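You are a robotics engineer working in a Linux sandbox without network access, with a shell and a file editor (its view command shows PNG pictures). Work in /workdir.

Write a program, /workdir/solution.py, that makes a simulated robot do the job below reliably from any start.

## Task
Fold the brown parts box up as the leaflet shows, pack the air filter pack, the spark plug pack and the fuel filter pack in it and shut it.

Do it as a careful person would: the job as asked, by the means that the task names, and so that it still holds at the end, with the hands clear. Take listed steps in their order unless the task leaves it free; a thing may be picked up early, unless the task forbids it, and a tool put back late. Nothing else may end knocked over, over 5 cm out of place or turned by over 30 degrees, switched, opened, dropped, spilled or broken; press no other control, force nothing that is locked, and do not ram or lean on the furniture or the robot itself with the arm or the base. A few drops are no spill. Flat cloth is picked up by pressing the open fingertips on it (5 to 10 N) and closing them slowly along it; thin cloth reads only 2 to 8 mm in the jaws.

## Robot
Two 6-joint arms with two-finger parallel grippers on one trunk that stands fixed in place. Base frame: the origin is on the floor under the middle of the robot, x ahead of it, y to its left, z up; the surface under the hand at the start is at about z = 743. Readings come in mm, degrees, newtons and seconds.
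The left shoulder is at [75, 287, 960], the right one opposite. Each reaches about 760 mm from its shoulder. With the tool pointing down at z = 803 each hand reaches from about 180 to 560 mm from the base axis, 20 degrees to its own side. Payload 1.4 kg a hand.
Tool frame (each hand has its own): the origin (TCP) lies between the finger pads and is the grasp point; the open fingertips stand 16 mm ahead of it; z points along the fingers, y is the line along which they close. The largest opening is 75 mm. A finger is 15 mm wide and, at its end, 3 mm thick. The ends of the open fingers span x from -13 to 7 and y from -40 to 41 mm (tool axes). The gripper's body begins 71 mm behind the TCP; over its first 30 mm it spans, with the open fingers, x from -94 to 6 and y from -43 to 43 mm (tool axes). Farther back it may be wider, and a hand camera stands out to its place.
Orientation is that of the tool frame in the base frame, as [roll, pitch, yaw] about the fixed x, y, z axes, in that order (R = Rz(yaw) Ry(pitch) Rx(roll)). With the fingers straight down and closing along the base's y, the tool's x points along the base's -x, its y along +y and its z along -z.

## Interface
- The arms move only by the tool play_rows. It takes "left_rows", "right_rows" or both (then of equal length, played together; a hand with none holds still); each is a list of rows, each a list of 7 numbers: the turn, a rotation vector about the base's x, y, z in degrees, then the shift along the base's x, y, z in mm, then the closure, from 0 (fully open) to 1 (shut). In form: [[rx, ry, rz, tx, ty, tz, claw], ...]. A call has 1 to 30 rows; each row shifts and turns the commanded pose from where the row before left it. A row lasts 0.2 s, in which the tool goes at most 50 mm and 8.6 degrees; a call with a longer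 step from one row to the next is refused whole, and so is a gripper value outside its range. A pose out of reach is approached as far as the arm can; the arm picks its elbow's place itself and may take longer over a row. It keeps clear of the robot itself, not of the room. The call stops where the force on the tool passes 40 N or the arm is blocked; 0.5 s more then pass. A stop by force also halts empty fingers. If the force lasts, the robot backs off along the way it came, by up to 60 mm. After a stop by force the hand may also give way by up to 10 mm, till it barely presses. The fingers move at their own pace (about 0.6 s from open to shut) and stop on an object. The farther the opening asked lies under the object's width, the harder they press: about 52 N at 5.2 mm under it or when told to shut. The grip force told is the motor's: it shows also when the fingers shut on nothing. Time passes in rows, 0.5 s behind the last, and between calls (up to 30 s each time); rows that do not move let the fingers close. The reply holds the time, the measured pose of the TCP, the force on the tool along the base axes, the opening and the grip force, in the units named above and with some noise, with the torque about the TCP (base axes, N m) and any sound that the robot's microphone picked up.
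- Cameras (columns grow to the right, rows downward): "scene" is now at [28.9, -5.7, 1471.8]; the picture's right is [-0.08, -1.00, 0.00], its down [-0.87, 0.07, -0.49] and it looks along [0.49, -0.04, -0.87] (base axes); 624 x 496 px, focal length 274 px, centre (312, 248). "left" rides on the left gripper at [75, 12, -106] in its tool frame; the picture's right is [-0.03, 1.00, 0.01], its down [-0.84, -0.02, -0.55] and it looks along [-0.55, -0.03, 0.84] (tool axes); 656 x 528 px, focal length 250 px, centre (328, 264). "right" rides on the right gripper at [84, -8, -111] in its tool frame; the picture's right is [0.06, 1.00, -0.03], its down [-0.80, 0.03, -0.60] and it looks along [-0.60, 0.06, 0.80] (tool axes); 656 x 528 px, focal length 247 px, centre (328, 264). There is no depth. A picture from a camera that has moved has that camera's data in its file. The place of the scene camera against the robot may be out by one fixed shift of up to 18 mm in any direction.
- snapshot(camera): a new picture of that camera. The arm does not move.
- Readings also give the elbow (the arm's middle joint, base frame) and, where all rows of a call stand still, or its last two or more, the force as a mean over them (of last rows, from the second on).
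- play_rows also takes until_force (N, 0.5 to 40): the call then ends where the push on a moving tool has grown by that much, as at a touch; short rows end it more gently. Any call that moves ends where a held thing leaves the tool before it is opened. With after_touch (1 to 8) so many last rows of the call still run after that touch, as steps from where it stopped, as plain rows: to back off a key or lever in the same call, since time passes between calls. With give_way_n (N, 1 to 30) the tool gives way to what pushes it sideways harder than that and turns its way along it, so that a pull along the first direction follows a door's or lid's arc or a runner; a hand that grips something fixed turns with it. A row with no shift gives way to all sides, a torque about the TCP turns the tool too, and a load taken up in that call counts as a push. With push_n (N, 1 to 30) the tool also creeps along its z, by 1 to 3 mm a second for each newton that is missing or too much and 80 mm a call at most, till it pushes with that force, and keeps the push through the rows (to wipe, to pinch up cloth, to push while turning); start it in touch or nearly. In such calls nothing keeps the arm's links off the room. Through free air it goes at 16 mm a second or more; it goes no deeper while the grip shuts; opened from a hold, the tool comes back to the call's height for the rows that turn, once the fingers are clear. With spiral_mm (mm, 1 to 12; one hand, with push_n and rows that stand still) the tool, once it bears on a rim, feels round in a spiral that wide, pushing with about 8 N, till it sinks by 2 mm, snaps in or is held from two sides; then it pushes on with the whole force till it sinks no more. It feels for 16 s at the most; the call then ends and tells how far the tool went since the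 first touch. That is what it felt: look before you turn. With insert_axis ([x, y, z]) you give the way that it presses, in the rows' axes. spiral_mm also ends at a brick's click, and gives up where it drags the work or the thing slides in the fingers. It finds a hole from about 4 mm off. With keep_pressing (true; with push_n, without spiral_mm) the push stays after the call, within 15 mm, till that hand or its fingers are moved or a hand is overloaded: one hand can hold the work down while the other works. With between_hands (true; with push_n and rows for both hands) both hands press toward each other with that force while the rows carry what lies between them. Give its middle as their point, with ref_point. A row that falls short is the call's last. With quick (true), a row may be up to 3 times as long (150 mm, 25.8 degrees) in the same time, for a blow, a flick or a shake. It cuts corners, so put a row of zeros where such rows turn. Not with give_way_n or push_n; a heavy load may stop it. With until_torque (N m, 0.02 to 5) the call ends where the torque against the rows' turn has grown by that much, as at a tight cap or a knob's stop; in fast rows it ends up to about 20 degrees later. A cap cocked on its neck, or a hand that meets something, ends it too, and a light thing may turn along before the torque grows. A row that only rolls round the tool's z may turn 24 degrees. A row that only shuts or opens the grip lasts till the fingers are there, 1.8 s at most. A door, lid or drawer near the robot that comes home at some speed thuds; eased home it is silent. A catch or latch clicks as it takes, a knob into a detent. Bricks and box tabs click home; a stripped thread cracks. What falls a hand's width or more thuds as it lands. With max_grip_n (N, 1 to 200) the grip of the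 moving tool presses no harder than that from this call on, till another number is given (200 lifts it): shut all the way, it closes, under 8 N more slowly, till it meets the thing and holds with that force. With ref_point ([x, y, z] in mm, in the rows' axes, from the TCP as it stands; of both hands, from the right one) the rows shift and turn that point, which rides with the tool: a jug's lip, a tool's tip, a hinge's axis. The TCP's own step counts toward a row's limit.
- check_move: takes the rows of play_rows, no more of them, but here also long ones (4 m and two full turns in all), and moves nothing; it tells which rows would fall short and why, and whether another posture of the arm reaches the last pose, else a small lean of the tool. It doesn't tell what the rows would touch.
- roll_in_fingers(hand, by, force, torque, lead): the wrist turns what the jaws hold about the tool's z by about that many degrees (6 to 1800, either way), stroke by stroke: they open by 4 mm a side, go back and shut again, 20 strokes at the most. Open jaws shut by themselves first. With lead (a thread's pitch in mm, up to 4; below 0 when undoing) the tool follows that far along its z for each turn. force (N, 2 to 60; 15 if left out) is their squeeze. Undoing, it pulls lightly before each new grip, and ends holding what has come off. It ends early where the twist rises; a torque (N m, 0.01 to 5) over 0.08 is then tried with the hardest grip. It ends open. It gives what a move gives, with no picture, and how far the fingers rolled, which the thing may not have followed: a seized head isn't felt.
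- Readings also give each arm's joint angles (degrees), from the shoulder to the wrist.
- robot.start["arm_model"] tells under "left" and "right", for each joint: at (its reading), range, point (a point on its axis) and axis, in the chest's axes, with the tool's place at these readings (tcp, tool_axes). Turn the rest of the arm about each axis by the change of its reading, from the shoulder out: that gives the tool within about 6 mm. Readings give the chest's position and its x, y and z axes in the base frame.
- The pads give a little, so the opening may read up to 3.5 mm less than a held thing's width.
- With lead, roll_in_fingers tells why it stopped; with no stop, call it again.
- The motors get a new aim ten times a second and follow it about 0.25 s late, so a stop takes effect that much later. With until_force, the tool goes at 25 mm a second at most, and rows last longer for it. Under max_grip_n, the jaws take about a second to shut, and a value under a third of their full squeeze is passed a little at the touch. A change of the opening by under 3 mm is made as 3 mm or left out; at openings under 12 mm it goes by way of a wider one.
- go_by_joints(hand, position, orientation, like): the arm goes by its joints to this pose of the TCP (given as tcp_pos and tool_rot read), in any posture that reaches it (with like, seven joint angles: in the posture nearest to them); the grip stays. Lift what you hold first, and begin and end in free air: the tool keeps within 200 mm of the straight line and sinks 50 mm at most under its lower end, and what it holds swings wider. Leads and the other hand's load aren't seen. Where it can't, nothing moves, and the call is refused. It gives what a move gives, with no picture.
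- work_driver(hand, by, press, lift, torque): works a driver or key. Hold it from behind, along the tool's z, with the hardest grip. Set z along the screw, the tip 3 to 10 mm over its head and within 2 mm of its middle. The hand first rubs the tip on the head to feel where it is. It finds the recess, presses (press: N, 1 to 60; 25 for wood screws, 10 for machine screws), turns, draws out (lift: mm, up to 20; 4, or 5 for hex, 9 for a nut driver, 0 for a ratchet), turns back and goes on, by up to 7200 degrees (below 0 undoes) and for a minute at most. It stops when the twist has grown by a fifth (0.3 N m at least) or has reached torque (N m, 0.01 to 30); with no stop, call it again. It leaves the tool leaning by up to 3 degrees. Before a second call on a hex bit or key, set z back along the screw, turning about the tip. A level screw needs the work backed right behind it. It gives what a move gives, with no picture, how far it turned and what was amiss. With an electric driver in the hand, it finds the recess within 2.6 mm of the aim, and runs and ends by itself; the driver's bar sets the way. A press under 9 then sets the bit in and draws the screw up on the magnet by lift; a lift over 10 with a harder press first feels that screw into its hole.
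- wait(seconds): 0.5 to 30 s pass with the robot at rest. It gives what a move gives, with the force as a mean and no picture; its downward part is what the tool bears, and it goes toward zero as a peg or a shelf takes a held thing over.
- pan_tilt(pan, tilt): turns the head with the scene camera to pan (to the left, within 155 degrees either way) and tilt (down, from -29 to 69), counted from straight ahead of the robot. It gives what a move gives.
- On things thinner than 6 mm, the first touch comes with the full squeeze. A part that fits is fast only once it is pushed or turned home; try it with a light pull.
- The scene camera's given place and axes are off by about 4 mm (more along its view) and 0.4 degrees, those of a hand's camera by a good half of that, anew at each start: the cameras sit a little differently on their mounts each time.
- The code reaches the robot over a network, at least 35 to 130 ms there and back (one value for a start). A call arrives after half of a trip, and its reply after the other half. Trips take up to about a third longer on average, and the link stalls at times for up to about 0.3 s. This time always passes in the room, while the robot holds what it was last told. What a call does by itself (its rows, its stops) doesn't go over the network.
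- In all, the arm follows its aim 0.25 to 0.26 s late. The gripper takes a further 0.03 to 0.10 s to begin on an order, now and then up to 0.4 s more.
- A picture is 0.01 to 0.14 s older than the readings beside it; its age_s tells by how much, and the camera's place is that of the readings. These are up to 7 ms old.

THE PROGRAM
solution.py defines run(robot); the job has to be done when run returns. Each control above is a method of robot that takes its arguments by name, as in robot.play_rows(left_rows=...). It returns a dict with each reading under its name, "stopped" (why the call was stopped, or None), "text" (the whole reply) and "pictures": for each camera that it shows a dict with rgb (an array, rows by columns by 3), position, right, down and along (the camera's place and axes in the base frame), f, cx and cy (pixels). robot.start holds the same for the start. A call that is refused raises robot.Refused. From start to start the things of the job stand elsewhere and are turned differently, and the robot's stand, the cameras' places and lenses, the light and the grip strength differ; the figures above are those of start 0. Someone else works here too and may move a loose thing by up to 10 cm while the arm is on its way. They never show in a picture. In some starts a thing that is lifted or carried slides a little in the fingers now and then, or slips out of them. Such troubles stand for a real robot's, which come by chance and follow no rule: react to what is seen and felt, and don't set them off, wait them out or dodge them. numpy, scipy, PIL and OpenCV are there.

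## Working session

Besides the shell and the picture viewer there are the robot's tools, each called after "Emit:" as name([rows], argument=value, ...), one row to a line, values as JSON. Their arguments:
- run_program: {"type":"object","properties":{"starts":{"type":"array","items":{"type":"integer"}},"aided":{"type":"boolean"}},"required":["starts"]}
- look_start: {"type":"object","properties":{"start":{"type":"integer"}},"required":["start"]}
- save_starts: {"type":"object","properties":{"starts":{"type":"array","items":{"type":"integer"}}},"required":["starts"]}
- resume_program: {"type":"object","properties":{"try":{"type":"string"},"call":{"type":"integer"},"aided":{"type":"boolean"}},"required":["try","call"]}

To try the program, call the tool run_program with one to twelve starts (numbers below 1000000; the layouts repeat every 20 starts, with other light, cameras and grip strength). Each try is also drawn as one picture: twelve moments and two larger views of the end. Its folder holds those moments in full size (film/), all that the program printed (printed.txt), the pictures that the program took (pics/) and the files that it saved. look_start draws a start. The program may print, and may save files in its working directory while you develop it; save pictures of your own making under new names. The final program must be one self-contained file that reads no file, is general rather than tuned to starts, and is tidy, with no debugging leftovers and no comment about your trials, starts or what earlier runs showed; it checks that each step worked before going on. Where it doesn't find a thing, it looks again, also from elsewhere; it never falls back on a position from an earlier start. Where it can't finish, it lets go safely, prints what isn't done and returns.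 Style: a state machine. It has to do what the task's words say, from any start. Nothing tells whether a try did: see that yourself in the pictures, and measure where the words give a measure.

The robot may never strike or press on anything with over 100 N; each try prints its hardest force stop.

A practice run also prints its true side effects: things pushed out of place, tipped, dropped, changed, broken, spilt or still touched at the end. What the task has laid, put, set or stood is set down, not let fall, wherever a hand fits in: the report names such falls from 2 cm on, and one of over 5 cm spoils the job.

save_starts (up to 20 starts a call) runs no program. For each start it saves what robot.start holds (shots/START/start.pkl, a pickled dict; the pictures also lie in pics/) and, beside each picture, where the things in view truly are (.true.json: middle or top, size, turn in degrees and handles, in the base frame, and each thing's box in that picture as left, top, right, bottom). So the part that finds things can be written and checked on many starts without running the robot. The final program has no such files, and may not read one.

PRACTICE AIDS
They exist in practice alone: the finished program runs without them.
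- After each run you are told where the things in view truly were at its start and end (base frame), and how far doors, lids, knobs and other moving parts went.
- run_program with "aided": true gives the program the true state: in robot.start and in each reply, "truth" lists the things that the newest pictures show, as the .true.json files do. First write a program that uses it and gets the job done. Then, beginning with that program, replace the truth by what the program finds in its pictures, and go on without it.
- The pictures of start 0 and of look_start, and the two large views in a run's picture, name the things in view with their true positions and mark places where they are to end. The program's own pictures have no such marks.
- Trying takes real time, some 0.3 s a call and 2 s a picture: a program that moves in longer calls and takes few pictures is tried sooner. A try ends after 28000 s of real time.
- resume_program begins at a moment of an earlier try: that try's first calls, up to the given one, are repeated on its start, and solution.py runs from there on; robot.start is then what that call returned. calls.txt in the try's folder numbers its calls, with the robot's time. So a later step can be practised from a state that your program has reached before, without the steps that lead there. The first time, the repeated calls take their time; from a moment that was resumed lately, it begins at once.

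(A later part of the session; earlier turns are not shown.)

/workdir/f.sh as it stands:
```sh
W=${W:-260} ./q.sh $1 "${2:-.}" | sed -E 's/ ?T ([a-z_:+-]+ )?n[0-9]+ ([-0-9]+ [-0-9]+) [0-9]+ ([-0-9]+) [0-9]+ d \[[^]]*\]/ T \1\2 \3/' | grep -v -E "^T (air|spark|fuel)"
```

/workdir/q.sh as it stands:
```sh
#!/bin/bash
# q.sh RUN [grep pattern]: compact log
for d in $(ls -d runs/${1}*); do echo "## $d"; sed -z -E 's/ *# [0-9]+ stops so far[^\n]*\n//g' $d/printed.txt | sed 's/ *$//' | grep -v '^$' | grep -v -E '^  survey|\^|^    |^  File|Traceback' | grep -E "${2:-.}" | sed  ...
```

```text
truly, at the start (base frame, mm): brown parts box middle [405.0, 16.0, 746.0], turned -28.0 degrees; air filter pack middle [426.0, 408.0, 756.0], turned 70.0 degrees; brown parts box inside top [406.0, 17.0, 748.0], turned -28.0 degrees; spark plug pack middle [509.0, -288.0, 757.0], turned -94.0 degrees; fuel filter pack middle [264.0, -199.0, 758.0], turned 104.0 degrees; brown parts box inner wall middle [328.0, -133.0, 746.0], turned to -0.0 degrees (shut 90.0, open 0.0); brown parts box wall top middle [341.0, -107.0, 746.0], turned to -0.0 degrees (shut 90.0, open 0.0); brown parts box front wall middle [355.0, -80.0, 746.0], turned to -0.0 degrees (shut 90.0, open 0.0); brown parts box left side middle [296.0, 73.0, 746.0], turned to 0.0 degrees (shut 90.0, open 0.0); brown parts box left front ear middle [246.0, -23.0, 746.0], turned to -0.0 degrees (shut 90.0, open 0.0); brown parts box right front ear middle [464.0, -137.0, 746.0], turned to -0.0 degrees (shut 90.0, open 0.0); brown parts box left back ear middle [346.0, 168.0, 746.0], turned to 0.0 degrees (shut 90.0, open 0.0); brown parts box right side middle [514.0, -42.0, 746.0], turned to 0.0 degrees (shut 90.0, open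 0.0); brown parts box back wall middle [455.0, 111.0, 746.0], turned to -0.0 degrees (shut 90.0, open 0.0); brown parts box left lid wing middle [405.0, 258.0, 746.0], turned to 0.0 degrees (shut 90.0, open 0.0); brown parts box lid middle [503.0, 203.0, 746.0], turned to 0.0 degrees (shut 90.0, open 0.0)
truly, at the end (base frame, mm): brown parts box middle [388.0, -83.0, 746.0], turned -2.0 degrees; air filter pack middle [426.0, 408.0, 756.0], turned 70.0 degrees; brown parts box inside top [388.0, -82.0, 748.0], turned -2.0 degrees; spark plug pack middle [397.0, -371.0, 757.0], turned -180.0 degrees; fuel filter pack middle [381.0, -431.0, 758.0], turned 0.0 degrees; brown parts box left front ear middle [282.0, -187.0, 772.0], turned to -6.0 degrees (shut 90.0, open 0.0); brown parts box inner wall middle [382.0, -251.0, 747.0], turned to 0.0 degrees (shut 90.0, open 0.0); brown parts box wall top middle [383.0, -222.0, 747.0], turned to -0.0 degrees (shut 90.0, open 0.0); brown parts box lid flap middle [400.0, 226.0, 746.0], turned to 0.0 degrees (shut 90.0, open 0.0); brown parts box front wall middle [384.0, -192.0, 746.0], turned to 0.2 degrees (shut 90.0, open 0.0); brown parts box left lid wing middle [284.0, 135.0, 746.0], turned to 0.1 degrees (shut 90.0, open 0.0); brown parts box right front ear middle [495.0, -194.0, 770.0], turned to -13.6 degrees (shut 90.0, open 0.0); brown parts box left side middle [289.0, -80.0, 773.0], turned to 83.5 degrees (shut 90.0, open 0.0); brown parts box lid middle [396.0, 128.0, 746.0], turned to 0.0 degrees (shut 90.0, open 0.0); green shorts middle [462.0, -713.0, 772.0], its own corners (two of the hem, then the upper outer ends) [[507.0, -750.0, 746.0], [497.0, -623.0, 746.0], [502.0, -682.0, 758.0], [551.0, -711.0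, 746.0]], the middle of its top edge [481.0, -572.0, 778.0], 24% lying open; brown parts box right lid wing middle [509.0, 127.0, 746.0], turned to 0.1 degrees (shut 90.0, open 0.0)
truly, parts that move: brown parts box inner wall turns from 90 (shut) to 0 (open) degrees: -0 at the start, -0 to 0.1 on the way, 0 at the end; brown parts box wall top turns from 90 (shut) to 0 (open) degrees: -0 at the start, -0.1 to -0 on the way, -0 at the end; brown parts box front wall turns from 90 (shut) to 0 (open) degrees: -0 at the start, -0 to 0.2 on the way, 0.2 at the end; brown parts box left side turns from 90 (shut) to 0 (open) degrees: 0 at the start, 0 to 143.7 on the way, 83.5 at the end; brown parts box left front ear turns from 90 (shut) to 0 (open) degrees: -0 at the start, -20 to -0 on the way, -6 at the end; brown parts box right front ear turns from 90 (shut) to 0 (open) degrees: -0 at the start, -32.9 to -0 on the way, -13.6 at the end; brown parts box left back ear turns from 90 (shut) to 0 (open) degrees: 0 at the start, -20 to 164.3 on the way, 93 at the end; brown parts box right side turns from 90 (shut) to 0 (open) degrees: 0 at the start, 0 to 148.2 on the way, 72.5 at the end

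start 46: the program ran to its end; ended at 623 s after 426 calls; force stops 0; side effects: none; picture: runs/079_start46/film.png
truly, at the start (base frame, mm): brown parts box middle [304.0, 97.0, 742.0], turned 20.0 degrees; air filter pack middle [562.0, -67.0, 751.0], turned 31.0 degrees; brown parts box inside top [303.0, 99.0, 743.0], turned 20.0 degrees; spark plug pack middle [396.0, -152.0, 752.0], turned 156.0 degrees; fuel filter pack middle [63.0, 497.0, 753.0], turned -66.0 degrees; brown parts box lid middle [230.0, 295.0, 742.0], turned to 0.0 degrees (shut 90.0, open 0.0); brown parts box back wall middle [266.0, 199.0, 742.0], turned to -0.0 degrees (shut 90.0, open 0.0); brown parts box right lid wing middle [334.0, 337.0, 742.0], turned to 0.0 degrees (shut 90.0, open 0.0); brown parts box right back ear middle [382.0, 241.0, 742.0], turned to 0.0 degrees (shut 90.0, open 0.0); brown parts box lid flap middle [196.0, 388.0, 742.0], turned to 0.0 degrees (shut 90.0, open 0.0); brown parts box left lid wing middle [124.0, 259.0, 742.0], turned to 0.0 degrees (shut 90.0, open 0.0); brown parts box left back ear middle [151.0, 155.0, 742.0], turned to 0.0 degrees (shut 90.0, open 0.0); brown parts box right side middle [419.0, 140.0, 742.0], turned to 0.0 degrees (shut 90.0, open 0.0); leaflet middle [544.0, 424.0, 873.0], turned -45.0 degrees; brown parts box left side middle [188.0, 54.0, 742.0], turned to 0.0 degrees (shut 90.0, open 0.0); brown parts box front wall middle [341.0, -4.0, 742.0], turned to -0.0 degrees (shut 90.0, open 0.0)
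truly, at the end (base frame, mm): brown parts box middle [390.0, -75.0, 742.0], turned 2.0 degrees; air filter pack middle [503.0, -370.0, 751.0], turned 1.0 degrees; brown parts box inside top [390.0, -73.0, 743.0], turned 2.0 degrees; spark plug pack middle [551.0, -444.0, 752.0], turned 46.0 degrees; fuel filter pack middle [63.0, 497.0, 753.0], turned -66.0 degrees; brown parts box left front ear middle [291.0, -186.0, 767.0], turned to -6.7 degrees (shut 90.0, open 0.0); brown parts box inner wall middle [397.0, -242.0, 742.0], turned to 0.0 degrees (shut 90.0, open 0.0); brown parts box lid flap middle [378.0, 234.0, 742.0], turned to 0.0 degrees (shut 90.0, open 0.0); leaflet middle [544.0, 424.0, 873.0], turned -45.0 degrees; brown parts box wall top middle [396.0, -213.0, 742.0], turned to -0.0 degrees (shut 90.0, open 0.0); brown parts box front wall middle [394.0, -183.0, 742.0], turned to 0.0 degrees (shut 90.0, open 0.0); brown parts box left lid wing middle [269.0, 135.0, 742.0], turned to 0.0 degrees (shut 90.0, open 0.0); brown parts box lid middle [382.0, 136.0, 742.0], turned to 0.0 degrees (shut 90.0, open 0.0); brown parts box left side middle [290.0, -79.0, 768.0], turned to 82.0 degrees (shut 90.0, open 0.0); brown parts box right front ear middle [505.0, -178.0, 765.0], turned to -10.3 degrees (shut 90.0, open 0.0); brown parts box right lid wing middle [494.0, 144.0, 742.0], turned to 0.1 degrees (shut 90.0, open 0.0)
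truly, parts that move: brown parts box lid turns from 90 (shut) to 0 (open) degrees: 0 at the start, -0.1 to 0.1 on the way, 0 at the end; brown parts box back wall turns from 90 (shut) to 0 (open) degrees: -0 at the start, -0.1 to 0.1 on the way, -0 at the end; brown parts box right lid wing turns from 90 (shut) to 0 (open) degrees: 0 at the start, 0 to 0.1 on the way, 0.1 at the end; brown parts box right back ear turns from 90 (shut) to 0 (open) degrees: 0 at the start, -27.7 to 0 on the way, -10.3 at the end; brown parts box lid flap turns from 90 (shut) to 0 (open) degrees: 0 at the start, 0 to 0 on the way, 0 at the end; brown parts box left lid wing turns from 90 (shut) to 0 (open) degrees: 0 at the start, 0 to 0 on the way, 0 at the end; brown parts box left back ear turns from 90 (shut) to 0 (open) degrees: 0 at the start, -20.5 to 165.1 on the way, 94.4 at the end; brown parts box right side turns from 90 (shut) to 0 (open) degrees: 0 at the start, 0 to 146.4 on the way, 69.9 at the end

start 47: the program ran to its end; ended at 1064 s after 803 calls; force stops 0; side effects: none; picture: runs/079_start47/film.png
truly, at the start (base frame, mm): brown parts box middle [307.0, 6.0, 748.0], turned 5.0 degrees; air filter pack middle [408.0, 338.0, 758.0], turned 141.0 degrees; brown parts box inside top [307.0, 7.0, 749.0], turned 5.0 degrees; spark plug pack middle [227.0, -332.0, 758.0], turned -26.0 degrees; fuel filter pack middle [366.0, -322.0, 758.0], turned 13.0 degrees; brown parts box back wall middle [298.0, 113.0, 748.0], turned to -0.0 degrees (shut 90.0, open 0.0); brown parts box inner wall middle [323.0, -161.0, 748.0], turned to -0.0 degrees (shut 90.0, open 0.0); brown parts box wall top middle [320.0, -132.0, 748.0], turned to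 -0.0 degrees (shut 90.0, open 0.0); brown parts box right back ear middle [420.0, 124.0, 748.0], turned to 0.0 degrees (shut 90.0, open 0.0); brown parts box lid middle [288.0, 216.0, 748.0], turned to 0.0 degrees (shut 90.0, open 0.0); brown parts box front wall middle [317.0, -102.0, 748.0], turned to -0.0 degrees (shut 90.0, open 0.0); brown parts box left back ear middle [175.0, 102.0, 748.0], turned to 0.0 degrees (shut 90.0, open 0.0); brown parts box right side middle [430.0, 17.0, 748.0], turned to 0.0 degrees (shut 90.0, open 0.0); brown parts box right lid wing middle [400.0, 230.0, 748.0], turned to 0.0 degrees (shut 90.0, open 0.0); brown parts box left side middle [185.0, -6.0, 748.0], turned to 0.0 degrees (shut 90.0, open 0.0); brown parts box left front ear middle [195.0, -113.0, 748.0], turned to -0.0 degrees (shut 90.0, open 0.0)
truly, at the end (base frame, mm): brown parts box wall top middle [386.0, -174.0, 801.0], turned to 90.2 degrees (shut 90.0, open 0.0); brown parts box front wall middle [386.0, -177.0, 774.0], turned to 89.5 degrees (shut 90.0, open 0.0); brown parts box inner wall middle [386.0, -170.0, 774.0], turned to 89.0 degrees (shut 90.0, open 0.0); brown parts box left side middle [294.0, -90.0, 774.0], turned to 89.7 degrees (shut 90.0, open 0.0); brown parts box left lid wing middle [303.0, -86.0, 777.0], turned to 101.2 degrees (shut 90.0, open 0.0); brown parts box lid middle [391.0, -89.0, 797.0], turned to 94.6 degrees (shut 90.0, open 0.0); brown parts box right lid wing middle [478.0, -96.0, 777.0], turned to 101.7 degrees (shut 90.0, open 0.0)
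truly, parts that move: brown parts box back wall turns from 90 (shut) to 0 (open) degrees: -0 at the start, -0.1 to 90.5 on the way, 87.8 at the end; brown parts box inner wall turns from 90 (shut) to 0 (open) degrees: -0 at the start, -0 to 109.8 on the way, 89 at the end; brown parts box wall top turns from 90 (shut) to 0 (open) degrees: -0 at the start, -1.8 to 97.1 on the way, 90.2 at the end; brown parts box right back ear turns from 90 (shut) to 0 (open) degrees: 0 at the start, -39.4 to 166.1 on the way, 89.4 at the end; brown parts box lid turns from 90 (shut) to 0 (open) degrees: 0 at the start, -0.9 to 94.6 on the way, 94.6 at the end; brown parts box front wall turns from 90 (shut) to 0 (open) degrees: -0 at the start, -0.1 to 90.5 on the way, 89.5 at the end; brown parts box left back ear turns from 90 (shut) to 0 (open) degrees: 0 at the start, -22.9 to 162.9 on the way, 89.5 at the end; brown parts box right side turns from 90 (shut) to 0 (open) degrees: 0 at the start, 0 to 150 on the way, 89.7 at the end

start 48: the program ran to its end; ended at 1092 s after 813 calls; force stops 0; side effects: none; picture: runs/079_start48/film.png
truly, at the start (base frame, mm): brown parts box middle [339.0, 13.0, 736.0], turned 162.0 degrees; air filter pack middle [488.0, 267.0, 745.0], turned -165.0 degrees; brown parts box inside top [338.0, 11.0, 737.0], turned 162.0 degrees; spark plug pack middle [465.0, -252.0, 747.0], turned 88.0 degrees; fuel filter pack middle [428.0, -394.0, 747.0], turned -31.0 degrees; brown parts box front wall middle [373.0, 116.0, 736.0], turned to -0.0 degrees (shut 90.0, open 0.0); brown parts box wall top middle [382.0, 144.0, 736.0], turned to -0.0 degrees (shut 90.0, open 0.0); brown parts box right front ear middle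 [256.0, 154.0, 736.0], turned to -0.0 degrees (shut 90.0, open 0.0); brown parts box right side middle [222.0, 51.0, 736.0], turned to 0.0 degrees (shut 90.0, open 0.0); brown parts box inner wall middle [391.0, 172.0, 736.0], turned to -0.0 degrees (shut 90.0, open 0.0); brown parts box left front ear middle [489.0, 76.0, 736.0], turned to -0.0 degrees (shut 90.0, open 0.0); brown parts box left side middle [456.0, -26.0, 736.0], turned to 0.0 degrees (shut 90.0, open 0.0); brown parts box back wall middle [305.0, -90.0, 736.0], turned to -0.0 degrees (shut 90.0, open 0.0); brown parts box left lid wing middle [378.0, -226.0, 736.0], turned to 0.0 degrees (shut 90.0, open 0.0); brown parts box lid middle [272.0, -188.0, 736.0], turned to 0.0 degrees (shut 90.0, open 0.0); brown parts box right back ear middle [188.0, -51.0, 736.0], turned to 0.0 degrees (shut 90.0, open 0.0)
truly, at the end (base frame, mm): brown parts box middle [383.0, 60.0, 736.0], turned 177.0 degrees; brown parts box right front ear middle [320.0, 142.0, 763.0], turned to 89.6 degrees (shut 90.0, open 0.0); brown parts box wall top middle [387.0, 139.0, 789.0], turned to 88.9 degrees (shut 90.0, open 0.0); brown parts box front wall middle [387.0, 142.0, 763.0], turned to 89.5 degrees (shut 90.0, open 0.0); brown parts box inner wall middle [387.0, 135.0, 763.0], turned to 90.4 degrees (shut 90.0, open 0.0); brown parts box lid flap middle [387.0, 130.0, 761.0], turned to 85.6 degrees (shut 90.0, open 0.0); brown parts box right side middle [286.0, 66.0, 763.0], turned to 89.7 degrees (shut 90.0, open 0.0); brown parts box right lid wing middle [295.0, 61.0, 766.0], turned to 101.9 degrees (shut 90.0, open 0.0); brown parts box lid middle [382.0, 53.0, 786.0], turned to 94.2 degrees (shut 90.0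, open 0.0)
truly, parts that move: brown parts box front wall turns from 90 (shut) to 0 (open) degrees: -0 at the start, -0.1 to 90.5 on the way, 89.5 at the end; brown parts box wall top turns from 90 (shut) to 0 (open) degrees: -0 at the start, -0 to 97.2 on the way, 88.9 at the end; brown parts box right front ear turns from 90 (shut) to 0 (open) degrees: -0 at the start, -19.6 to 158 on the way, 89.6 at the end; brown parts box right side turns from 90 (shut) to 0 (open) degrees: 0 at the start, 0 to 143.5 on the way, 89.7 at the end; brown parts box inner wall turns from 90 (shut) to 0 (open) degrees: -0 at the start, -0 to 108 on the way, 90.4 at the end; brown parts box left front ear turns from 90 (shut) to 0 (open) degrees: -0 at the start, -24.2 to 160.2 on the way, 89.6 at the end; brown parts box left side turns from 90 (shut) to 0 (open) degrees: 0 at the start, 0 to 145.2 on the way, 89.7 at the end; brown parts box back wall turns from 90 (shut) to 0 (open) degrees: -0 at the start, -0.1 to 90.5 on the way, 87.8 at the end

start 49: the program ran to its end; ended at 1172 s after 835 calls; force stops 0; side effects: none; picture: runs/079_start49/film.png
truly, at the start (base frame, mm): brown parts box middle [519.0, 120.0, 742.0], turned 21.0 degrees; air filter pack middle [424.0, -154.0, 752.0], turned -22.0 degrees; brown parts box inside top [518.0, 122.0, 743.0], turned 21.0 degrees; spark plug pack middle [570.0, 475.0, 753.0], turned 170.0 degrees; fuel filter pack middle [453.0, -308.0, 752.0], turned -91.0 degrees; brown parts box left back ear middle [365.0, 177.0, 742.0], turned to 0.0 degrees (shut 90.0, open 0.0); brown parts box left lid wing middle [337.0, 281.0, 742.0], turned to 0.0 degrees (shut 90.0, open 0.0); brown parts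 box back wall middle [480.0, 221.0, 742.0], turned to -0.0 degrees (shut 90.0, open 0.0); brown parts box left side middle [403.0, 76.0, 742.0], turned to 0.0 degrees (shut 90.0, open 0.0); brown parts box lid middle [444.0, 318.0, 742.0], turned to 0.0 degrees (shut 90.0, open 0.0); brown parts box lid flap middle [409.0, 410.0, 742.0], turned to 0.0 degrees (shut 90.0, open 0.0); brown parts box left front ear middle [442.0, -24.0, 742.0], turned to -0.0 degrees (shut 90.0, open 0.0); brown parts box right back ear middle [595.0, 264.0, 742.0], turned to 0.0 degrees (shut 90.0, open 0.0); brown parts box right lid wing middle [547.0, 361.0, 742.0], turned to 0.0 degrees (shut 90.0, open 0.0); brown parts box front wall middle [557.0, 19.0, 742.0], turned to -0.0 degrees (shut 90.0, open 0.0); brown parts box right side middle [634.0, 164.0, 742.0], turned to 0.0 degrees (shut 90.0, open 0.0)
truly, at the end (base frame, mm): brown parts box wall top middle [403.0, -181.0, 795.0], turned to 89.6 degrees (shut 90.0, open 0.0); brown parts box front wall middle [403.0, -184.0, 768.0], turned to 89.5 degrees (shut 90.0, open 0.0); brown parts box inner wall middle [403.0, -177.0, 769.0], turned to 89.6 degrees (shut 90.0, open 0.0); brown parts box left side middle [308.0, -100.0, 768.0], turned to 89.7 degrees (shut 90.0, open 0.0); brown parts box left lid wing middle [317.0, -96.0, 772.0], turned to 102.2 degrees (shut 90.0, open 0.0); brown parts box lid middle [405.0, -96.0, 792.0], turned to 94.5 degrees (shut 90.0, open 0.0); brown parts box right lid wing middle [495.0, -100.0, 771.0], turned to 94.9 degrees (shut 90.0, open 0.0); brown parts box right side middle [501.0, -105.0, 768.0], turned to 89.7 degrees (shut 90.0, open 0.0)
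truly, parts that move: brown parts box left back ear turns from 90 (shut) to 0 (open) degrees: 0 at the start, -20.6 to 165.5 on the way, 89.5 at the end; brown parts box left lid wing turns from 90 (shut) to 0 (open) degrees: 0 at the start, 0 to 172 on the way, 102.2 at the end; brown parts box back wall turns from 90 (shut) to 0 (open) degrees: -0 at the start, -0.2 to 90.5 on the way, 87.8 at the end; brown parts box left side turns from 90 (shut) to 0 (open) degrees: 0 at the start, 0 to 143.9 on the way, 89.7 at the end; brown parts box lid turns from 90 (shut) to 0 (open) degrees: 0 at the start, -0.6 to 94.5 on the way, 94.5 at the end; brown parts box lid flap turns from 90 (shut) to 0 (open) degrees: 0 at the start, 0 to 128 on the way, 85.3 at the end; brown parts box left front ear turns from 90 (shut) to 0 (open) degrees: -0 at the start, -20.7 to 161 on the way, 89.6 at the end; brown parts box right back ear turns from 90 (shut) to 0 (open) degrees: 0 at the start, -19.1 to 164.6 on the way, 89.4 at the end

start 53: the program ran to its end; ended at 998 s after 714 calls; force stops 0; side effects: none; picture: runs/079_start53/film.png
truly, at the start (base frame, mm): brown parts box middle [379.0, -185.0, 750.0], turned 25.0 degrees; air filter pack middle [286.0, -506.0, 760.0], turned -24.0 degrees; brown parts box inside top [379.0, -184.0, 751.0], turned 25.0 degrees; spark plug pack middle [498.0, 285.0, 761.0], turned 152.0 degrees; fuel filter pack middle [214.0, -420.0, 760.0], turned 94.0 degrees; brown parts box left front ear middle [313.0, -335.0, 750.0], turned to -0.0 degrees (shut 90.0, open 0.0); brown parts box lid middle [291.0, 6.0, 750.0], turned to -0.0 degrees (shut 90.0, open 0.0); brown parts box back wall middle [334.0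, -87.0, 750.0], turned to -0.0 degrees (shut 90.0, open 0.0); brown parts box left lid wing middle [188.0, -38.0, 750.0], turned to 0.0 degrees (shut 90.0, open 0.0); brown parts box left side middle [268.0, -237.0, 750.0], turned to 0.0 degrees (shut 90.0, open 0.0); brown parts box left back ear middle [223.0, -139.0, 750.0], turned to 0.0 degrees (shut 90.0, open 0.0); brown parts box front wall middle [425.0, -284.0, 750.0], turned to -0.0 degrees (shut 90.0, open 0.0); brown parts box lid flap middle [250.0, 96.0, 750.0], turned to 0.0 degrees (shut 90.0, open 0.0); brown parts box wall top middle [437.0, -311.0, 750.0], turned to -0.0 degrees (shut 90.0, open 0.0); brown parts box inner wall middle [449.0, -338.0, 750.0], turned to -0.0 degrees (shut 90.0, open 0.0); brown parts box right lid wing middle [392.0, 56.0, 750.0], turned to 0.0 degrees (shut 90.0, open 0.0)
truly, at the end (base frame, mm): brown parts box wall top middle [388.0, -181.0, 803.0], turned to 89.1 degrees (shut 90.0, open 0.0); brown parts box front wall middle [388.0, -184.0, 777.0], turned to 89.5 degrees (shut 90.0, open 0.0); brown parts box inner wall middle [388.0, -177.0, 777.0], turned to 90.1 degrees (shut 90.0, open 0.0); brown parts box lid flap middle [388.0, -173.0, 778.0], turned to 86.6 degrees (shut 90.0, open 0.0); brown parts box left side middle [293.0, -100.0, 777.0], turned to 89.4 degrees (shut 90.0, open 0.0); brown parts box left lid wing middle [302.0, -96.0, 781.0], turned to 101.7 degrees (shut 90.0, open 0.0); brown parts box lid middle [390.0, -96.0, 801.0], turned to 93.2 degrees (shut 90.0, open 0.0); brown parts box right lid wing middle [478.0, -101.0, 781.0], turned to 100.6 degrees (shut 90.0, open 0.0)
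truly, parts that move: brown parts box left front ear turns from 90 (shut) to 0 (open) degrees: -0 at the start, -16.8 to 161.2 on the way, 89.6 at the end; brown parts box lid turns from 90 (shut) to 0 (open) degrees: -0 at the start, -0.6 to 93.2 on the way, 93.2 at the end; brown parts box back wall turns from 90 (shut) to 0 (open) degrees: -0 at the start, -0.5 to 90.5 on the way, 87.9 at the end; brown parts box left lid wing turns from 90 (shut) to 0 (open) degrees: 0 at the start, 0 to 172 on the way, 101.7 at the end; brown parts box left side turns from 90 (shut) to 0 (open) degrees: 0 at the start, 0 to 142.5 on the way, 89.4 at the end; brown parts box left back ear turns from 90 (shut) to 0 (open) degrees: 0 at the start, -16.8 to 166 on the way, 89.6 at the end; brown parts box front wall turns from 90 (shut) to 0 (open) degrees: -0 at the start, -0.1 to 90.5 on the way, 89.5 at the end; brown parts box lid flap turns from 90 (shut) to 0 (open) degrees: 0 at the start, 0 to 129.8 on the way, 86.6 at the end

start 56: the program ran to its end; ended at 1039 s after 758 calls; force stops 1, the hardest at 40 N; side effects: none; picture: runs/079_start56/film.png
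truly, at the start (base frame, mm): brown parts box middle [396.0, -38.0, 733.0], turned -24.0 degrees; air filter pack middle [478.0, -304.0, 742.0], turned -108.0 degrees; brown parts box inside top [396.0, -36.0, 735.0], turned -24.0 degrees; spark plug pack middle [293.0, 371.0, 744.0], turned -75.0 degrees; fuel filter pack middle [579.0, -272.0, 743.0], turned -45.0 degrees; brown parts box left back ear middle [326.0, 110.0, 733.0], turned to 0.0 degrees (shut 90.0, open 0.0); brown parts box left side middle [283.0, 12.0, 733.0], turned to 0.0 degrees (shut 90.0, open 0.0); brown parts box left lid wing middle [379.0, 204.0, 733.0], turned to 0.0 degrees (shut 90.0, open 0.0); brown parts box back wall middle [439.0, 61.0, 733.0], turned to -0.0 degrees (shut 90.0, open 0.0); brown parts box lid middle [481.0, 156.0, 733.0], turned to 0.0 degrees (shut 90.0, open 0.0); brown parts box left front ear middle [240.0, -87.0, 733.0], turned to -0.0 degrees (shut 90.0, open 0.0); brown parts box front wall middle [352.0, -137.0, 733.0], turned to -0.0 degrees (shut 90.0, open 0.0); brown parts box right back ear middle [552.0, 11.0, 733.0], turned to 0.0 degrees (shut 90.0, open 0.0); brown parts box lid flap middle [520.0, 246.0, 733.0], turned to 0.0 degrees (shut 90.0, open 0.0); brown parts box wall top middle [340.0, -164.0, 733.0], turned to -0.0 degrees (shut 90.0, open 0.0); brown parts box right side middle [509.0, -87.0, 733.0], turned to 0.0 degrees (shut 90.0, open 0.0)
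truly, at the end (base frame, mm): brown parts box wall top middle [382.0, -165.0, 786.0], turned to 89.4 degrees (shut 90.0, open 0.0); brown parts box front wall middle [382.0, -169.0, 760.0], turned to 89.5 degrees (shut 90.0, open 0.0); brown parts box inner wall middle [382.0, -162.0, 760.0], turned to 89.8 degrees (shut 90.0, open 0.0); brown parts box left side middle [294.0, -77.0, 760.0], turned to 89.7 degrees (shut 90.0, open 0.0); brown parts box left lid wing middle [303.0, -74.0, 763.0], turned to 101.0 degrees (shut 90.0, open 0.0); brown parts box lid middle [391.0, -81.0, 783.0], turned to 94.5 degrees (shut 90.0, open 0.0); brown parts box right lid wing middle [478.0, -93.0, 763.0], turned to 102.0 degrees (shut 90.0, open 0.0)
truly, parts that move: brown parts box left back ear turns from 90 (shut) to 0 (open) degrees: 0 at the start, -18.9 to 167.9 on the way, 89.7 at the end; brown parts box left side turns from 90 (shut) to 0 (open) degrees: 0 at the start, 0 to 143.3 on the way, 89.7 at the end; brown parts box left lid wing turns from 90 (shut) to 0 (open) degrees: 0 at the start, 0 to 172 on the way, 101 at the end; brown parts box back wall turns from 90 (shut) to 0 (open) degrees: -0 at the start, -0.6 to 90.5 on the way, 88 at the end; brown parts box lid turns from 90 (shut) to 0 (open) degrees: 0 at the start, -1 to 94.5 on the way, 94.5 at the end; brown parts box left front ear turns from 90 (shut) to 0 (open) degrees: -0 at the start, -18.9 to 160.8 on the way, 89.6 at the end; brown parts box front wall turns from 90 (shut) to 0 (open) degrees: -0 at the start, -1 to 91 on the way, 89.5 at the end; brown parts box right back ear turns from 90 (shut) to 0 (open) degrees: 0 at the start, -21.1 to 164.1 on the way, 89.4 at the end

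start 58: the program ran to its end; ended at 881 s after 653 calls; force stops 0; side effects: none; picture: runs/079_start58/film.png
truly, at the start (base frame, mm): brown parts box middle [504.0, 94.0, 750.0], turned 141.0 degrees; air filter pack middle [493.0, -242.0, 760.0], turned -1.0 degrees; brown parts box inside top [503.0, 92.0, 751.0], turned 141.0 degrees; spark plug pack middle [369.0, 368.0, 760.0], turned 145.0 degrees; fuel filter pack middle [285.0, -296.0, 760.0], turned 102.0 degrees; brown parts box lid flap middle [308.0, -146.0, 750.0], turned to 0.0 degrees (shut 90.0, open 0.0); brown parts box lid middle [370.0, -70.0, 750.0], turned to 0.0 degrees (shut 90.0, open 0.0); brown parts box right back ear middle [340.0, 88.0, 750.0], turned to 0.0 degrees (shut 90.0, open 0.0); brown parts box right side middle [408.0, 172.0, 750.0], turned to 0.0 degrees (shut 90.0, open 0.0); brown parts box right lid wing middle [281.0, -2.0, 750.0], turned to 0.0 degrees (shut 90.0, open 0.0); brown parts box left lid wing middle [456.0, -144.0, 750.0], turned to 0.0 degrees (shut 90.0, open 0.0); brown parts box back wall middle [435.0, 10.0, 750.0], turned to -0.0 degrees (shut 90.0, open 0.0); brown parts box right front ear middle [476.0, 255.0, 750.0], turned to -0.0 degrees (shut 90.0, open 0.0); brown parts box left back ear middle [531.0, -67.0, 750.0], turned to 0.0 degrees (shut 90.0, open 0.0); brown parts box front wall middle [572.0, 178.0, 750.0], turned to -0.0 degrees (shut 90.0, open 0.0); brown parts box wall top middle [591.0, 201.0, 750.0], turned to -0.0 degrees (shut 90.0, open 0.0)
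truly, at the end (base frame, mm): brown parts box middle [373.0, 76.0, 750.0], turned -180.0 degrees; air filter pack middle [373.0, 74.0, 763.0], turned 90.0 degrees; brown parts box inside top [373.0, 74.0, 751.0], turned -180.0 degrees; spark plug pack middle [315.0, 76.0, 763.0], turned 91.0 degrees; fuel filter pack middle [290.0, -360.0, 760.0], turned 0.0 degrees; brown parts box lid flap middle [376.0, -234.0, 750.0], turned to 0.0 degrees (shut 90.0, open 0.0); brown parts box wall top middle [373.0, 155.0, 803.0], turned to 92.7 degrees (shut 90.0, open 0.0); brown parts box front wall middle [373.0, 158.0, 777.0], turned to 89.5 degrees (shut 90.0, open 0.0); brown parts box inner wall middle [373.0, 151.0, 777.0], turned to 86.5 degrees (shut 90.0, open 0.0); brown parts box right lid wing middle [263.0, -139.0, 750.0], turned to 0.1 degrees (shut 90.0, open 0.0); brown parts box lid middle [375.0, -135.0, 750.0], turned to -0.0 degrees (shut 90.0, open 0.0); brown parts box right side middle [277.0, 75.0, 777.0], turned to 89.5 degrees (shut 90.0, open 0.0); brown parts box left lid wing middle [487.0, -138.0, 750.0], turned to 0.2 degrees (shut 90.0, open 0.0)
truly, parts that move: brown parts box lid flap turns from 90 (shut) to 0 (open) degrees: 0 at the start, 0 to 0 on the way, 0 at the end; brown parts box lid turns from 90 (shut) to 0 (open) degrees: 0 at the start, -0.1 to 0.3 on the way, -0 at the end; brown parts box right back ear turns from 90 (shut) to 0 (open) degrees: 0 at the start, -18.9 to 164.1 on the way, 85.1 at the end; brown parts box right side turns from 90 (shut) to 0 (open) degrees: 0 at the start, 0 to 143.3 on the way, 89.5 at the end; brown parts box right lid wing turns from 90 (shut) to 0 (open) degrees: 0 at the start, 0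 to 0.1 on the way, 0.1 at the end; brown parts box left lid wing turns from 90 (shut) to 0 (open) degrees: 0 at the start, 0 to 0.2 on the way, 0.2 at the end; brown parts box back wall turns from 90 (shut) to 0 (open) degrees: -0 at the start, -0.4 to -0 on the way, 0 at the end; brown parts box right front ear turns from 90 (shut) to 0 (open) degrees: -0 at the start, -19 to 160.3 on the way, 89.6 at the end

start 60: the program ran to its end; ended at 987 s after 712 calls; force stops 1, the hardest at 40 N; side effects: none; picture: runs/079_start60/film.png
truly, at the start (base frame, mm): brown parts box middle [376.0, -61.0, 744.0], turned 11.0 degrees; air filter pack middle [496.0, 367.0, 753.0], turned 2.0 degrees; brown parts box inside top [376.0, -60.0, 746.0], turned 11.0 degrees; spark plug pack middle [508.0, -373.0, 756.0], turned -12.0 degrees; fuel filter pack middle [581.0, -200.0, 754.0], turned -77.0 degrees; brown parts box left front ear middle [275.0, -189.0, 744.0], turned to -0.0 degrees (shut 90.0, open 0.0); brown parts box inner wall middle [407.0, -226.0, 744.0], turned to -0.0 degrees (shut 90.0, open 0.0); brown parts box wall top middle [401.0, -197.0, 744.0], turned to -0.0 degrees (shut 90.0, open 0.0); brown parts box front wall middle [396.0, -168.0, 744.0], turned to -0.0 degrees (shut 90.0, open 0.0); brown parts box left back ear middle [236.0, 22.0, 744.0], turned to 0.0 degrees (shut 90.0, open 0.0); brown parts box back wall middle [356.0, 45.0, 744.0], turned to -0.0 degrees (shut 90.0, open 0.0); brown parts box left side middle [255.0, -84.0, 744.0], turned to 0.0 degrees (shut 90.0, open 0.0); brown parts box left lid wing middle [226.0, 129.0, 744.0], turned to 0.0 degrees (shut 90.0, open 0.0); brown parts box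 lid middle [338.0, 147.0, 744.0], turned to 0.0 degrees (shut 90.0, open 0.0); brown parts box right front ear middle [517.0, -144.0, 744.0], turned to -0.0 degrees (shut 90.0, open 0.0); brown parts box lid flap middle [320.0, 243.0, 744.0], turned to 0.0 degrees (shut 90.0, open 0.0)
truly, at the end (base frame, mm): brown parts box wall top middle [391.0, -160.0, 797.0], turned to 89.6 degrees (shut 90.0, open 0.0); brown parts box front wall middle [391.0, -163.0, 771.0], turned to 89.5 degrees (shut 90.0, open 0.0); brown parts box inner wall middle [391.0, -156.0, 771.0], turned to 89.6 degrees (shut 90.0, open 0.0); brown parts box left side middle [295.0, -81.0, 771.0], turned to 89.7 degrees (shut 90.0, open 0.0); brown parts box left lid wing middle [303.0, -76.0, 774.0], turned to 101.3 degrees (shut 90.0, open 0.0); brown parts box lid middle [391.0, -74.0, 794.0], turned to 94.3 degrees (shut 90.0, open 0.0)
truly, parts that move: brown parts box left front ear turns from 90 (shut) to 0 (open) degrees: -0 at the start, -22.8 to 160.1 on the way, 89.6 at the end; brown parts box inner wall turns from 90 (shut) to 0 (open) degrees: -0 at the start, -0 to 108.8 on the way, 89.6 at the end; brown parts box wall top turns from 90 (shut) to 0 (open) degrees: -0 at the start, -0.1 to 97.2 on the way, 89.6 at the end; brown parts box front wall turns from 90 (shut) to 0 (open) degrees: -0 at the start, -1 to 90.5 on the way, 89.5 at the end; brown parts box left back ear turns from 90 (shut) to 0 (open) degrees: 0 at the start, -22.7 to 164.1 on the way, 89.5 at the end; brown parts box back wall turns from 90 (shut) to 0 (open) degrees: -0 at the start, -0.6 to 90.5 on the way, 87.8 at the end; brown parts box left side turns from 90 (shut) to 0 (open) degrees: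 0 at the start, 0 to 144.6 on the way, 89.7 at the end; brown parts box left lid wing turns from 90 (shut) to 0 (open) degrees: 0 at the start, 0 to 172 on the way, 101.3 at the end
```

```bash
cd /workdir; W=150 ./q.sh 079 '##|Trouble|[0-9] stopped|FINAL|Error'
```

```text
## runs/079_start41
!! Trouble wings 594 the panel wing- has stuck at 48 degrees g fold_lid_panel overfold
!! Trouble wings 621 the panel wing- has stuck at 53 degrees g fold_lid_panel overfold
FINAL done lid=94 back=88 wing-=90 bear-=90 rim=88 front=90 inner=91 flap=86 wing+=92 bear+=89 fear-=90 fear+=90 side-=90 side+=90
## runs/079_start43
!! Trouble sides 239 the finger has missed the panel side+ g fold_side overfold
!! Trouble sides 252 the box is not where it was pry sight_box
!! Trouble sides 262 the box is not where it was pry sight_box
FINAL sides inner=0 rim=-0 front=0 fear-=0 back=-0 fear+=0 bear-=0 lid=0 wing-=0 side-=19 bear+=0 flap=0 wing+=0 side+=9
## runs/079_start44
!! Trouble wings 543 the panel wing- has stuck at 86 degrees g fold_lid_panel overfold
!! Trouble back 689 the box is not where it was clamp sight_box
!! Trouble back 696 the box is not where it was judge_lid
!! Trouble back 702 the box is not where it was clamp sight_box
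FINAL back fear-=90 wing-=78 lid=26 bear-=89 back=44 side-=89 front=90 rim=89 inner=90 flap=60 wing+=91 bear+=86 side+=89 fear+=90
## runs/079_start45
!! Trouble ears 285 the panel bear- stands at only -45 degrees g fold_ear confirm
!! Trouble ears 322 the panel bear- stands at only -40 degrees g fold_ear confirm
!! Trouble ears 359 the panel bear- stands at only -40 degrees g fold_ear confirm
FINAL ears inner=0 rim=-0 front=0 side-=84 fear-=-6 fear+=-14 bear-=93 side+=72 back=-0 wing-=0 lid=0 flap=0 bear+=-14 wing+=0
## runs/079_start46
!! Trouble ears 341 the panel bear- stands at only -40 degrees g fold_ear confirm
!! Trouble ears 379 the panel bear- stands at only -45 degrees g fold_ear confirm
!! Trouble ears 418 the panel bear- stands at only -45 degrees g fold_ear confirm
FINAL ears lid=0 back=-0 wing+=0 bear+=-10 flap=0 wing-=0 bear-=94 side+=70 side-=82 front=0 fear-=-7 inner=0 rim=-0 fear+=-10
## runs/079_start47
!! Trouble pack 495 the spark is not between the fingers box_pack move_pack pick
!! Trouble wings 634 the panel wing- has stuck at 70 degrees g fold_lid_panel overfold
FINAL done back=88 inner=89 rim=90 bear+=89 lid=95 front=90 bear-=90 side+=90 wing+=102 side-=90 fear-=90 flap=85 wing-=101 fear+=90
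## runs/079_start48
!! Trouble ears 363 the panel fear+ stands at only 60 degrees g fold_ear confirm
!! Trouble ears 399 the panel fear+ stands at only 55 degrees g fold_ear confirm
FINAL done front=90 rim=89 fear-=90 side-=90 inner=90 fear+=90 side+=90 back=88 wing+=100 lid=94 bear-=90 flap=86 wing-=102 bear+=89
## runs/079_start49
!! Trouble front 438 the front wall is not rolled up between the fingers roll_front
 # 509 stopped in row 7 (right hand): the held thing left the tool; 
!! Trouble pack 509 the right hand was stopped on its way: stopped in row 7 (right hand): the held thing left the tool;  box_pack move_pack fly
!! Trouble pack 535 the air is not between the fingers box_pack move_pack pick
FINAL done bear-=90 wing-=102 back=88 side-=90 lid=94 flap=85 fear-=90 bear+=89 wing+=95 front=90 side+=90 rim=90 inner=90 fear+=90
## runs/079_start53
FINAL done fear-=90 lid=93 back=88 wing-=102 side-=89 bear-=90 front=90 flap=87 rim=89 inner=90 wing+=101 fear+=90 side+=90 bear+=89
## runs/079_start56
 pry 0 63.6 # 144 stopped in row 6 (right hand): the force on the tool passed its limit at 40 N (the readings are from after the stop); 
FINAL done bear-=90 side-=90 wing-=101 back=88 lid=94 fear-=90 front=90 bear+=89 flap=85 rim=89 side+=90 inner=90 fear+=90 wing+=102
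## runs/079_start58
!! Trouble sides 190 the box is not where it was pry sight_panel sight_box
!! Trouble pack 600 the fuel lies out of reach box_pack move_pack pick
!! Trouble pack 626 the fuel lies out of reach box_pack move_pack pick
!! Trouble pack 652 the fuel lies out of reach box_pack move_pack pick
FINAL pack flap=0 lid=-0 bear-=85 side-=90 wing-=0 wing+=0 back=0 fear-=90 bear+=88 front=90 rim=93 side+=90 fear+=90 inner=86
## runs/079_start60
 pry 0 64.0 # 110 stopped in row 6 (right hand): the force on the tool passed its limit at 40 N (the readings are from after the stop); 
FINAL done fear-=90 inner=90 rim=90 front=90 bear-=90 back=88 side-=90 wing-=101 lid=94 fear+=90 flap=86 wing+=102 bear+=89 side+=90
```

```bash
cd /workdir; for d in runs/079_*; do ./f.sh $(basename $d) | grep -A2 -E "^ locate.*\{'wing-'" | cut -c1-125 | tr '\n' ' ' | sed 's/ -- /\n/g'; echo " $(basename $d)"; done | grep locate
```

```text
 locate left 0.68 [0.8 -6 ] {'wing-': 16}  22/2/-2 30/1/4 33/2/4 34/3/4 37/5/4 39/7/3 42/8/3 48/9/3  T 401 -88 0 wing-=46
 locate left 0.65 [7.1 -6.3] {'wing-': 18}  21/2/-4 31/1/2 35/2/4 37/3/4 38/5/3 42/6/3 44/8/2 53/9/1  T 401 -88 0 wing-=54
 locate left 0.67 [7.8 -6.9] {'wing-': 19}  23/2/-6 32/1/2 37/1/3 39/3/3 40/4/2 42/6/2 54/8/-1 93/8/-3 107/6/-2 119/6/-2 133/6/-2 147/6/-4 164/6/-4 175/5/-4  T 401 -89 0 wing-=170  079_start41
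 locate left 0.77 [9.3 -2.4] {'wing-': 14}  21/2/-2 31/1/2 37/2/4 36/3/4 36/5/4 39/7/3 45/8/3 86/9/-1  T 400 -84 1 wing-=88
 locate left 0.57 [12.7 -10.5] {'wing-': 34}  41/2/-15 47/0/1 55/2/1 66/2/0 75/3/0 82/3/-0 92/4/-0 103/4/-1 114/5/-1 126/5/-1 142/5/-2 155/5/-2 159/5/-1 163/6/2 167/7/4 1  T 400 -84 1 wing-=171  079_start44
 locate left 0.51 [-3.3 1.5] {'wing-': 25}  locate left 0.56 [1.1 -2.9] {'flap': 12, 'wing-': 25}  22/2/-5 33/1/0 38/1/3 40/3/3 41/4/3 43/6/2 46/8/2 70/9/1
 locate left 0.51 [7.8 -5.5] {'wing-': 30}  locate left 0.62 [3.7 -2.1] {'flap': 6, 'wing-': 28}  29/2/-10 41/0/-1 45/1/3 47/2/2 58/4/1 75/4/1 84/3/0 91/4/-0 101/5/-0 116/5/-0 129/5/-1 144/5/-2 160/5/-3 171/4/-3 171/5/-3 1  079_start47
 locate right 0.79 [4.6 -4.1] {'wing-': 11}  13/2/-2 23/2/-2 32/3/-0 38/3/-0 44/4/-1 51/5/-1 74/6/-2 90/5/-2 99/4/-2 113/5/-2 131/5/-2 149/4/-2 167/3/-3 173/2/-4 173/3/-  T 385 76 176 wing-=172  079_start48
 locate left 0.59 [4.4 -4.9] {'wing-': 7}  15/2/-7 28/2/-5 33/2/-1 40/3/-1 45/4/-1 57/5/-1 81/5/-1 88/4/-2 97/4/-2 115/5/-1 131/4/-1 149/4/-1 166/3/-2 173/2/-3 173/3/-  T 406 -87 1 wing-=172  079_start49
 locate left 0.74 [6.6 -6.2] {'wing-': 15}  19/2/-1 29/2/1 34/2/2 38/3/1 43/5/1 49/6/0 66/7/-2 91/6/1 104/5/-0 119/5/-0 133/5/-1 148/4/-1 164/4/-2 171/4/-3 171/5/-3 171  T 393 -87 -1 wing-=172  079_start53
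 locate left 0.67 [5.7 -5 ] {'wing-': 16}  12/2/-0 21/2/0 27/3/1 34/4/1 38/5/1 43/6/0 51/8/-0 91/8/-3 111/7/-2 127/6/-3 144/5/-3 162/5/-4 167/4/-4 170/5/-4 171/6/-4 17  T 391 -83 -5 wing-=172  079_start56
 locate left 0.86 [7.8 -1.6] {'wing-': 14}  18/2/-1 29/2/-1 34/2/1 41/3/1 46/4/0 50/6/-0 82/7/-1 102/5/-0 117/4/-0 132/4/-1 148/4/-1 163/3/-2 170/3/-3 170/4/-3 170/5/-3  T 392 -65 0 wing-=172  079_start60
```

```bash
cd /workdir && ./f.sh 079_start43 | sed -n '/==  *sides/,$p' | cut -c1-170 | head -40; ./f.sh 079_start44 | sed -n '/==  *back/,$p' | cut -c1-170 | head -40
```

```text
== sides call 204 t 278.6
 locate right 0.47 [2.2 0.1] {}
 locate right 0.49 [2 -1.5] {}
 pry 0 62.6 55.2 locate right 0.49 [-2 1.8] {'side+': 21}
 locate right 0.42 [8.9 -7.3] {'side+': 16}
 saw 21 T 398 -77 0 side+=17
 locate right 0.64 [-2.6 0.4] {}
 pry 0 68.6 55.4 locate right 0.55 [-2.4 2.8] {'side-': 15}
 saw 15 T 401 -76 0 side-=19
 hold left [-9.5 7.1 -11.6] [-1.8 1 27 ]
 locate right 0.73 [5.7 -2.8] {'side+': 17}
 28/2/-32 84/0/-28 T 401 -76 0 side+=9
!! Trouble sides 239 the finger has missed the panel side+ g fold_side overfold
 T clear 398 -76 0
 blank [395 -78 740.6 0.1] 0.8216519
 locate scene 0.81 [-3.6 -0.3] {}
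== sides call 249 t 350.4
 locate right 0.18 [4.5 -0.2] {}
 locate right 0.27 [8.3 -6.1] {'side+': 4, 'side-': 26}
!! Trouble sides 252 the box is not where it was pry sight_box
 T clear 398 -76 0
 blank [395 -78 740.6 -0.3] 0.7734443
 locate scene 0.8 [-0 -0] {}
== sides call 259 t 364.8
 locate right 0.29 [4 -0.2] {}
 locate right 0.3 [9.4 -3.3] {'side+': 5, 'side-': 25}
!! Trouble sides 262 the box is not where it was pry sight_box
 T clear 398 -76 0
FINAL sides inner=0 rim=-0 front=0 fear-=0 back=-0 fear+=0 bear-=0 lid=0 wing-=0 side-=19 bear+=0 flap=0 wing+=0 side+=9
== back call 609 t 828.8
 locate right 0.84 [1 1] {}
 wall 9.0
 flap 10.2
 flap 2.6
 T 400 -86 0 lid=12 front=90 flap=50
 8/0/0 13/0/1 17/0/2 22/0/2 26/0/2 31/0/3 35/0/3 39/0/3 43/0/2 47/0/1 50/0/0 55/0/-0 59/0/-1 63/0/-1 68/0/1 72/0/0 76/0/1 80/0/1 84/0/1 89/0/1 93/0/-1
 12/2/3 17/1/5 22/1/4 26/1/3
 T 400 -86 0 lid=24 back=90 flap=59 bear+=87
 T raise_back 400 -86 0 lid=10
 locate right 0.67 [-0.7 -0.8] {}
 judge right {'back': 40}
 T end 400 -86 0 back=52
== shut call 653 t 884.3
 T 401 -89 0 lid=40 bear-=91 back=90 bear+=90
 lag [-15 -15 -15]
 T 401 -110 -2 lid=51 bear-=89 back=76 flap=76
 lag [-15 -15 -15]
 T 401 -110 -2 flap=106
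 T 400 -129 -3 back=79 flap=75
 T swing_lid 394 -153 -2 lid=48 flap=68
 judge scene {'back': 88, 'lid': 0}
 locate scene 0.36 [-7.9 -10.1] {}
 T end 388 -179 -3 lid=26 back=44 flap=60 bear+=86
== back call 686 t 925.7
 locate right 0.17 [-0.7 -1.2] {}
 locate right 0.19 [-2.1 -2.7] {}
!! Trouble back 689 the box is not where it was clamp sight_box
 T clear 388 -179 -3
 judge scene {'back': 88, 'lid': 0}
 locate scene 0.34 [-8.5 -10.6] {}
!! Trouble back 696 the box is not where it was judge_lid
 T clear 388 -179 -3
 judge scene {'back': 88, 'lid': 0}
 locate scene 0.38 [-8.4 -10.9] {}
== back call 699 t 940.5
 locate right 0.15 [-1 -0.9] {}
 locate right 0.17 [-1.1 -3 ] {}
!! Trouble back 702 the box is not where it was clamp sight_box
 T clear 388 -179 -3
```

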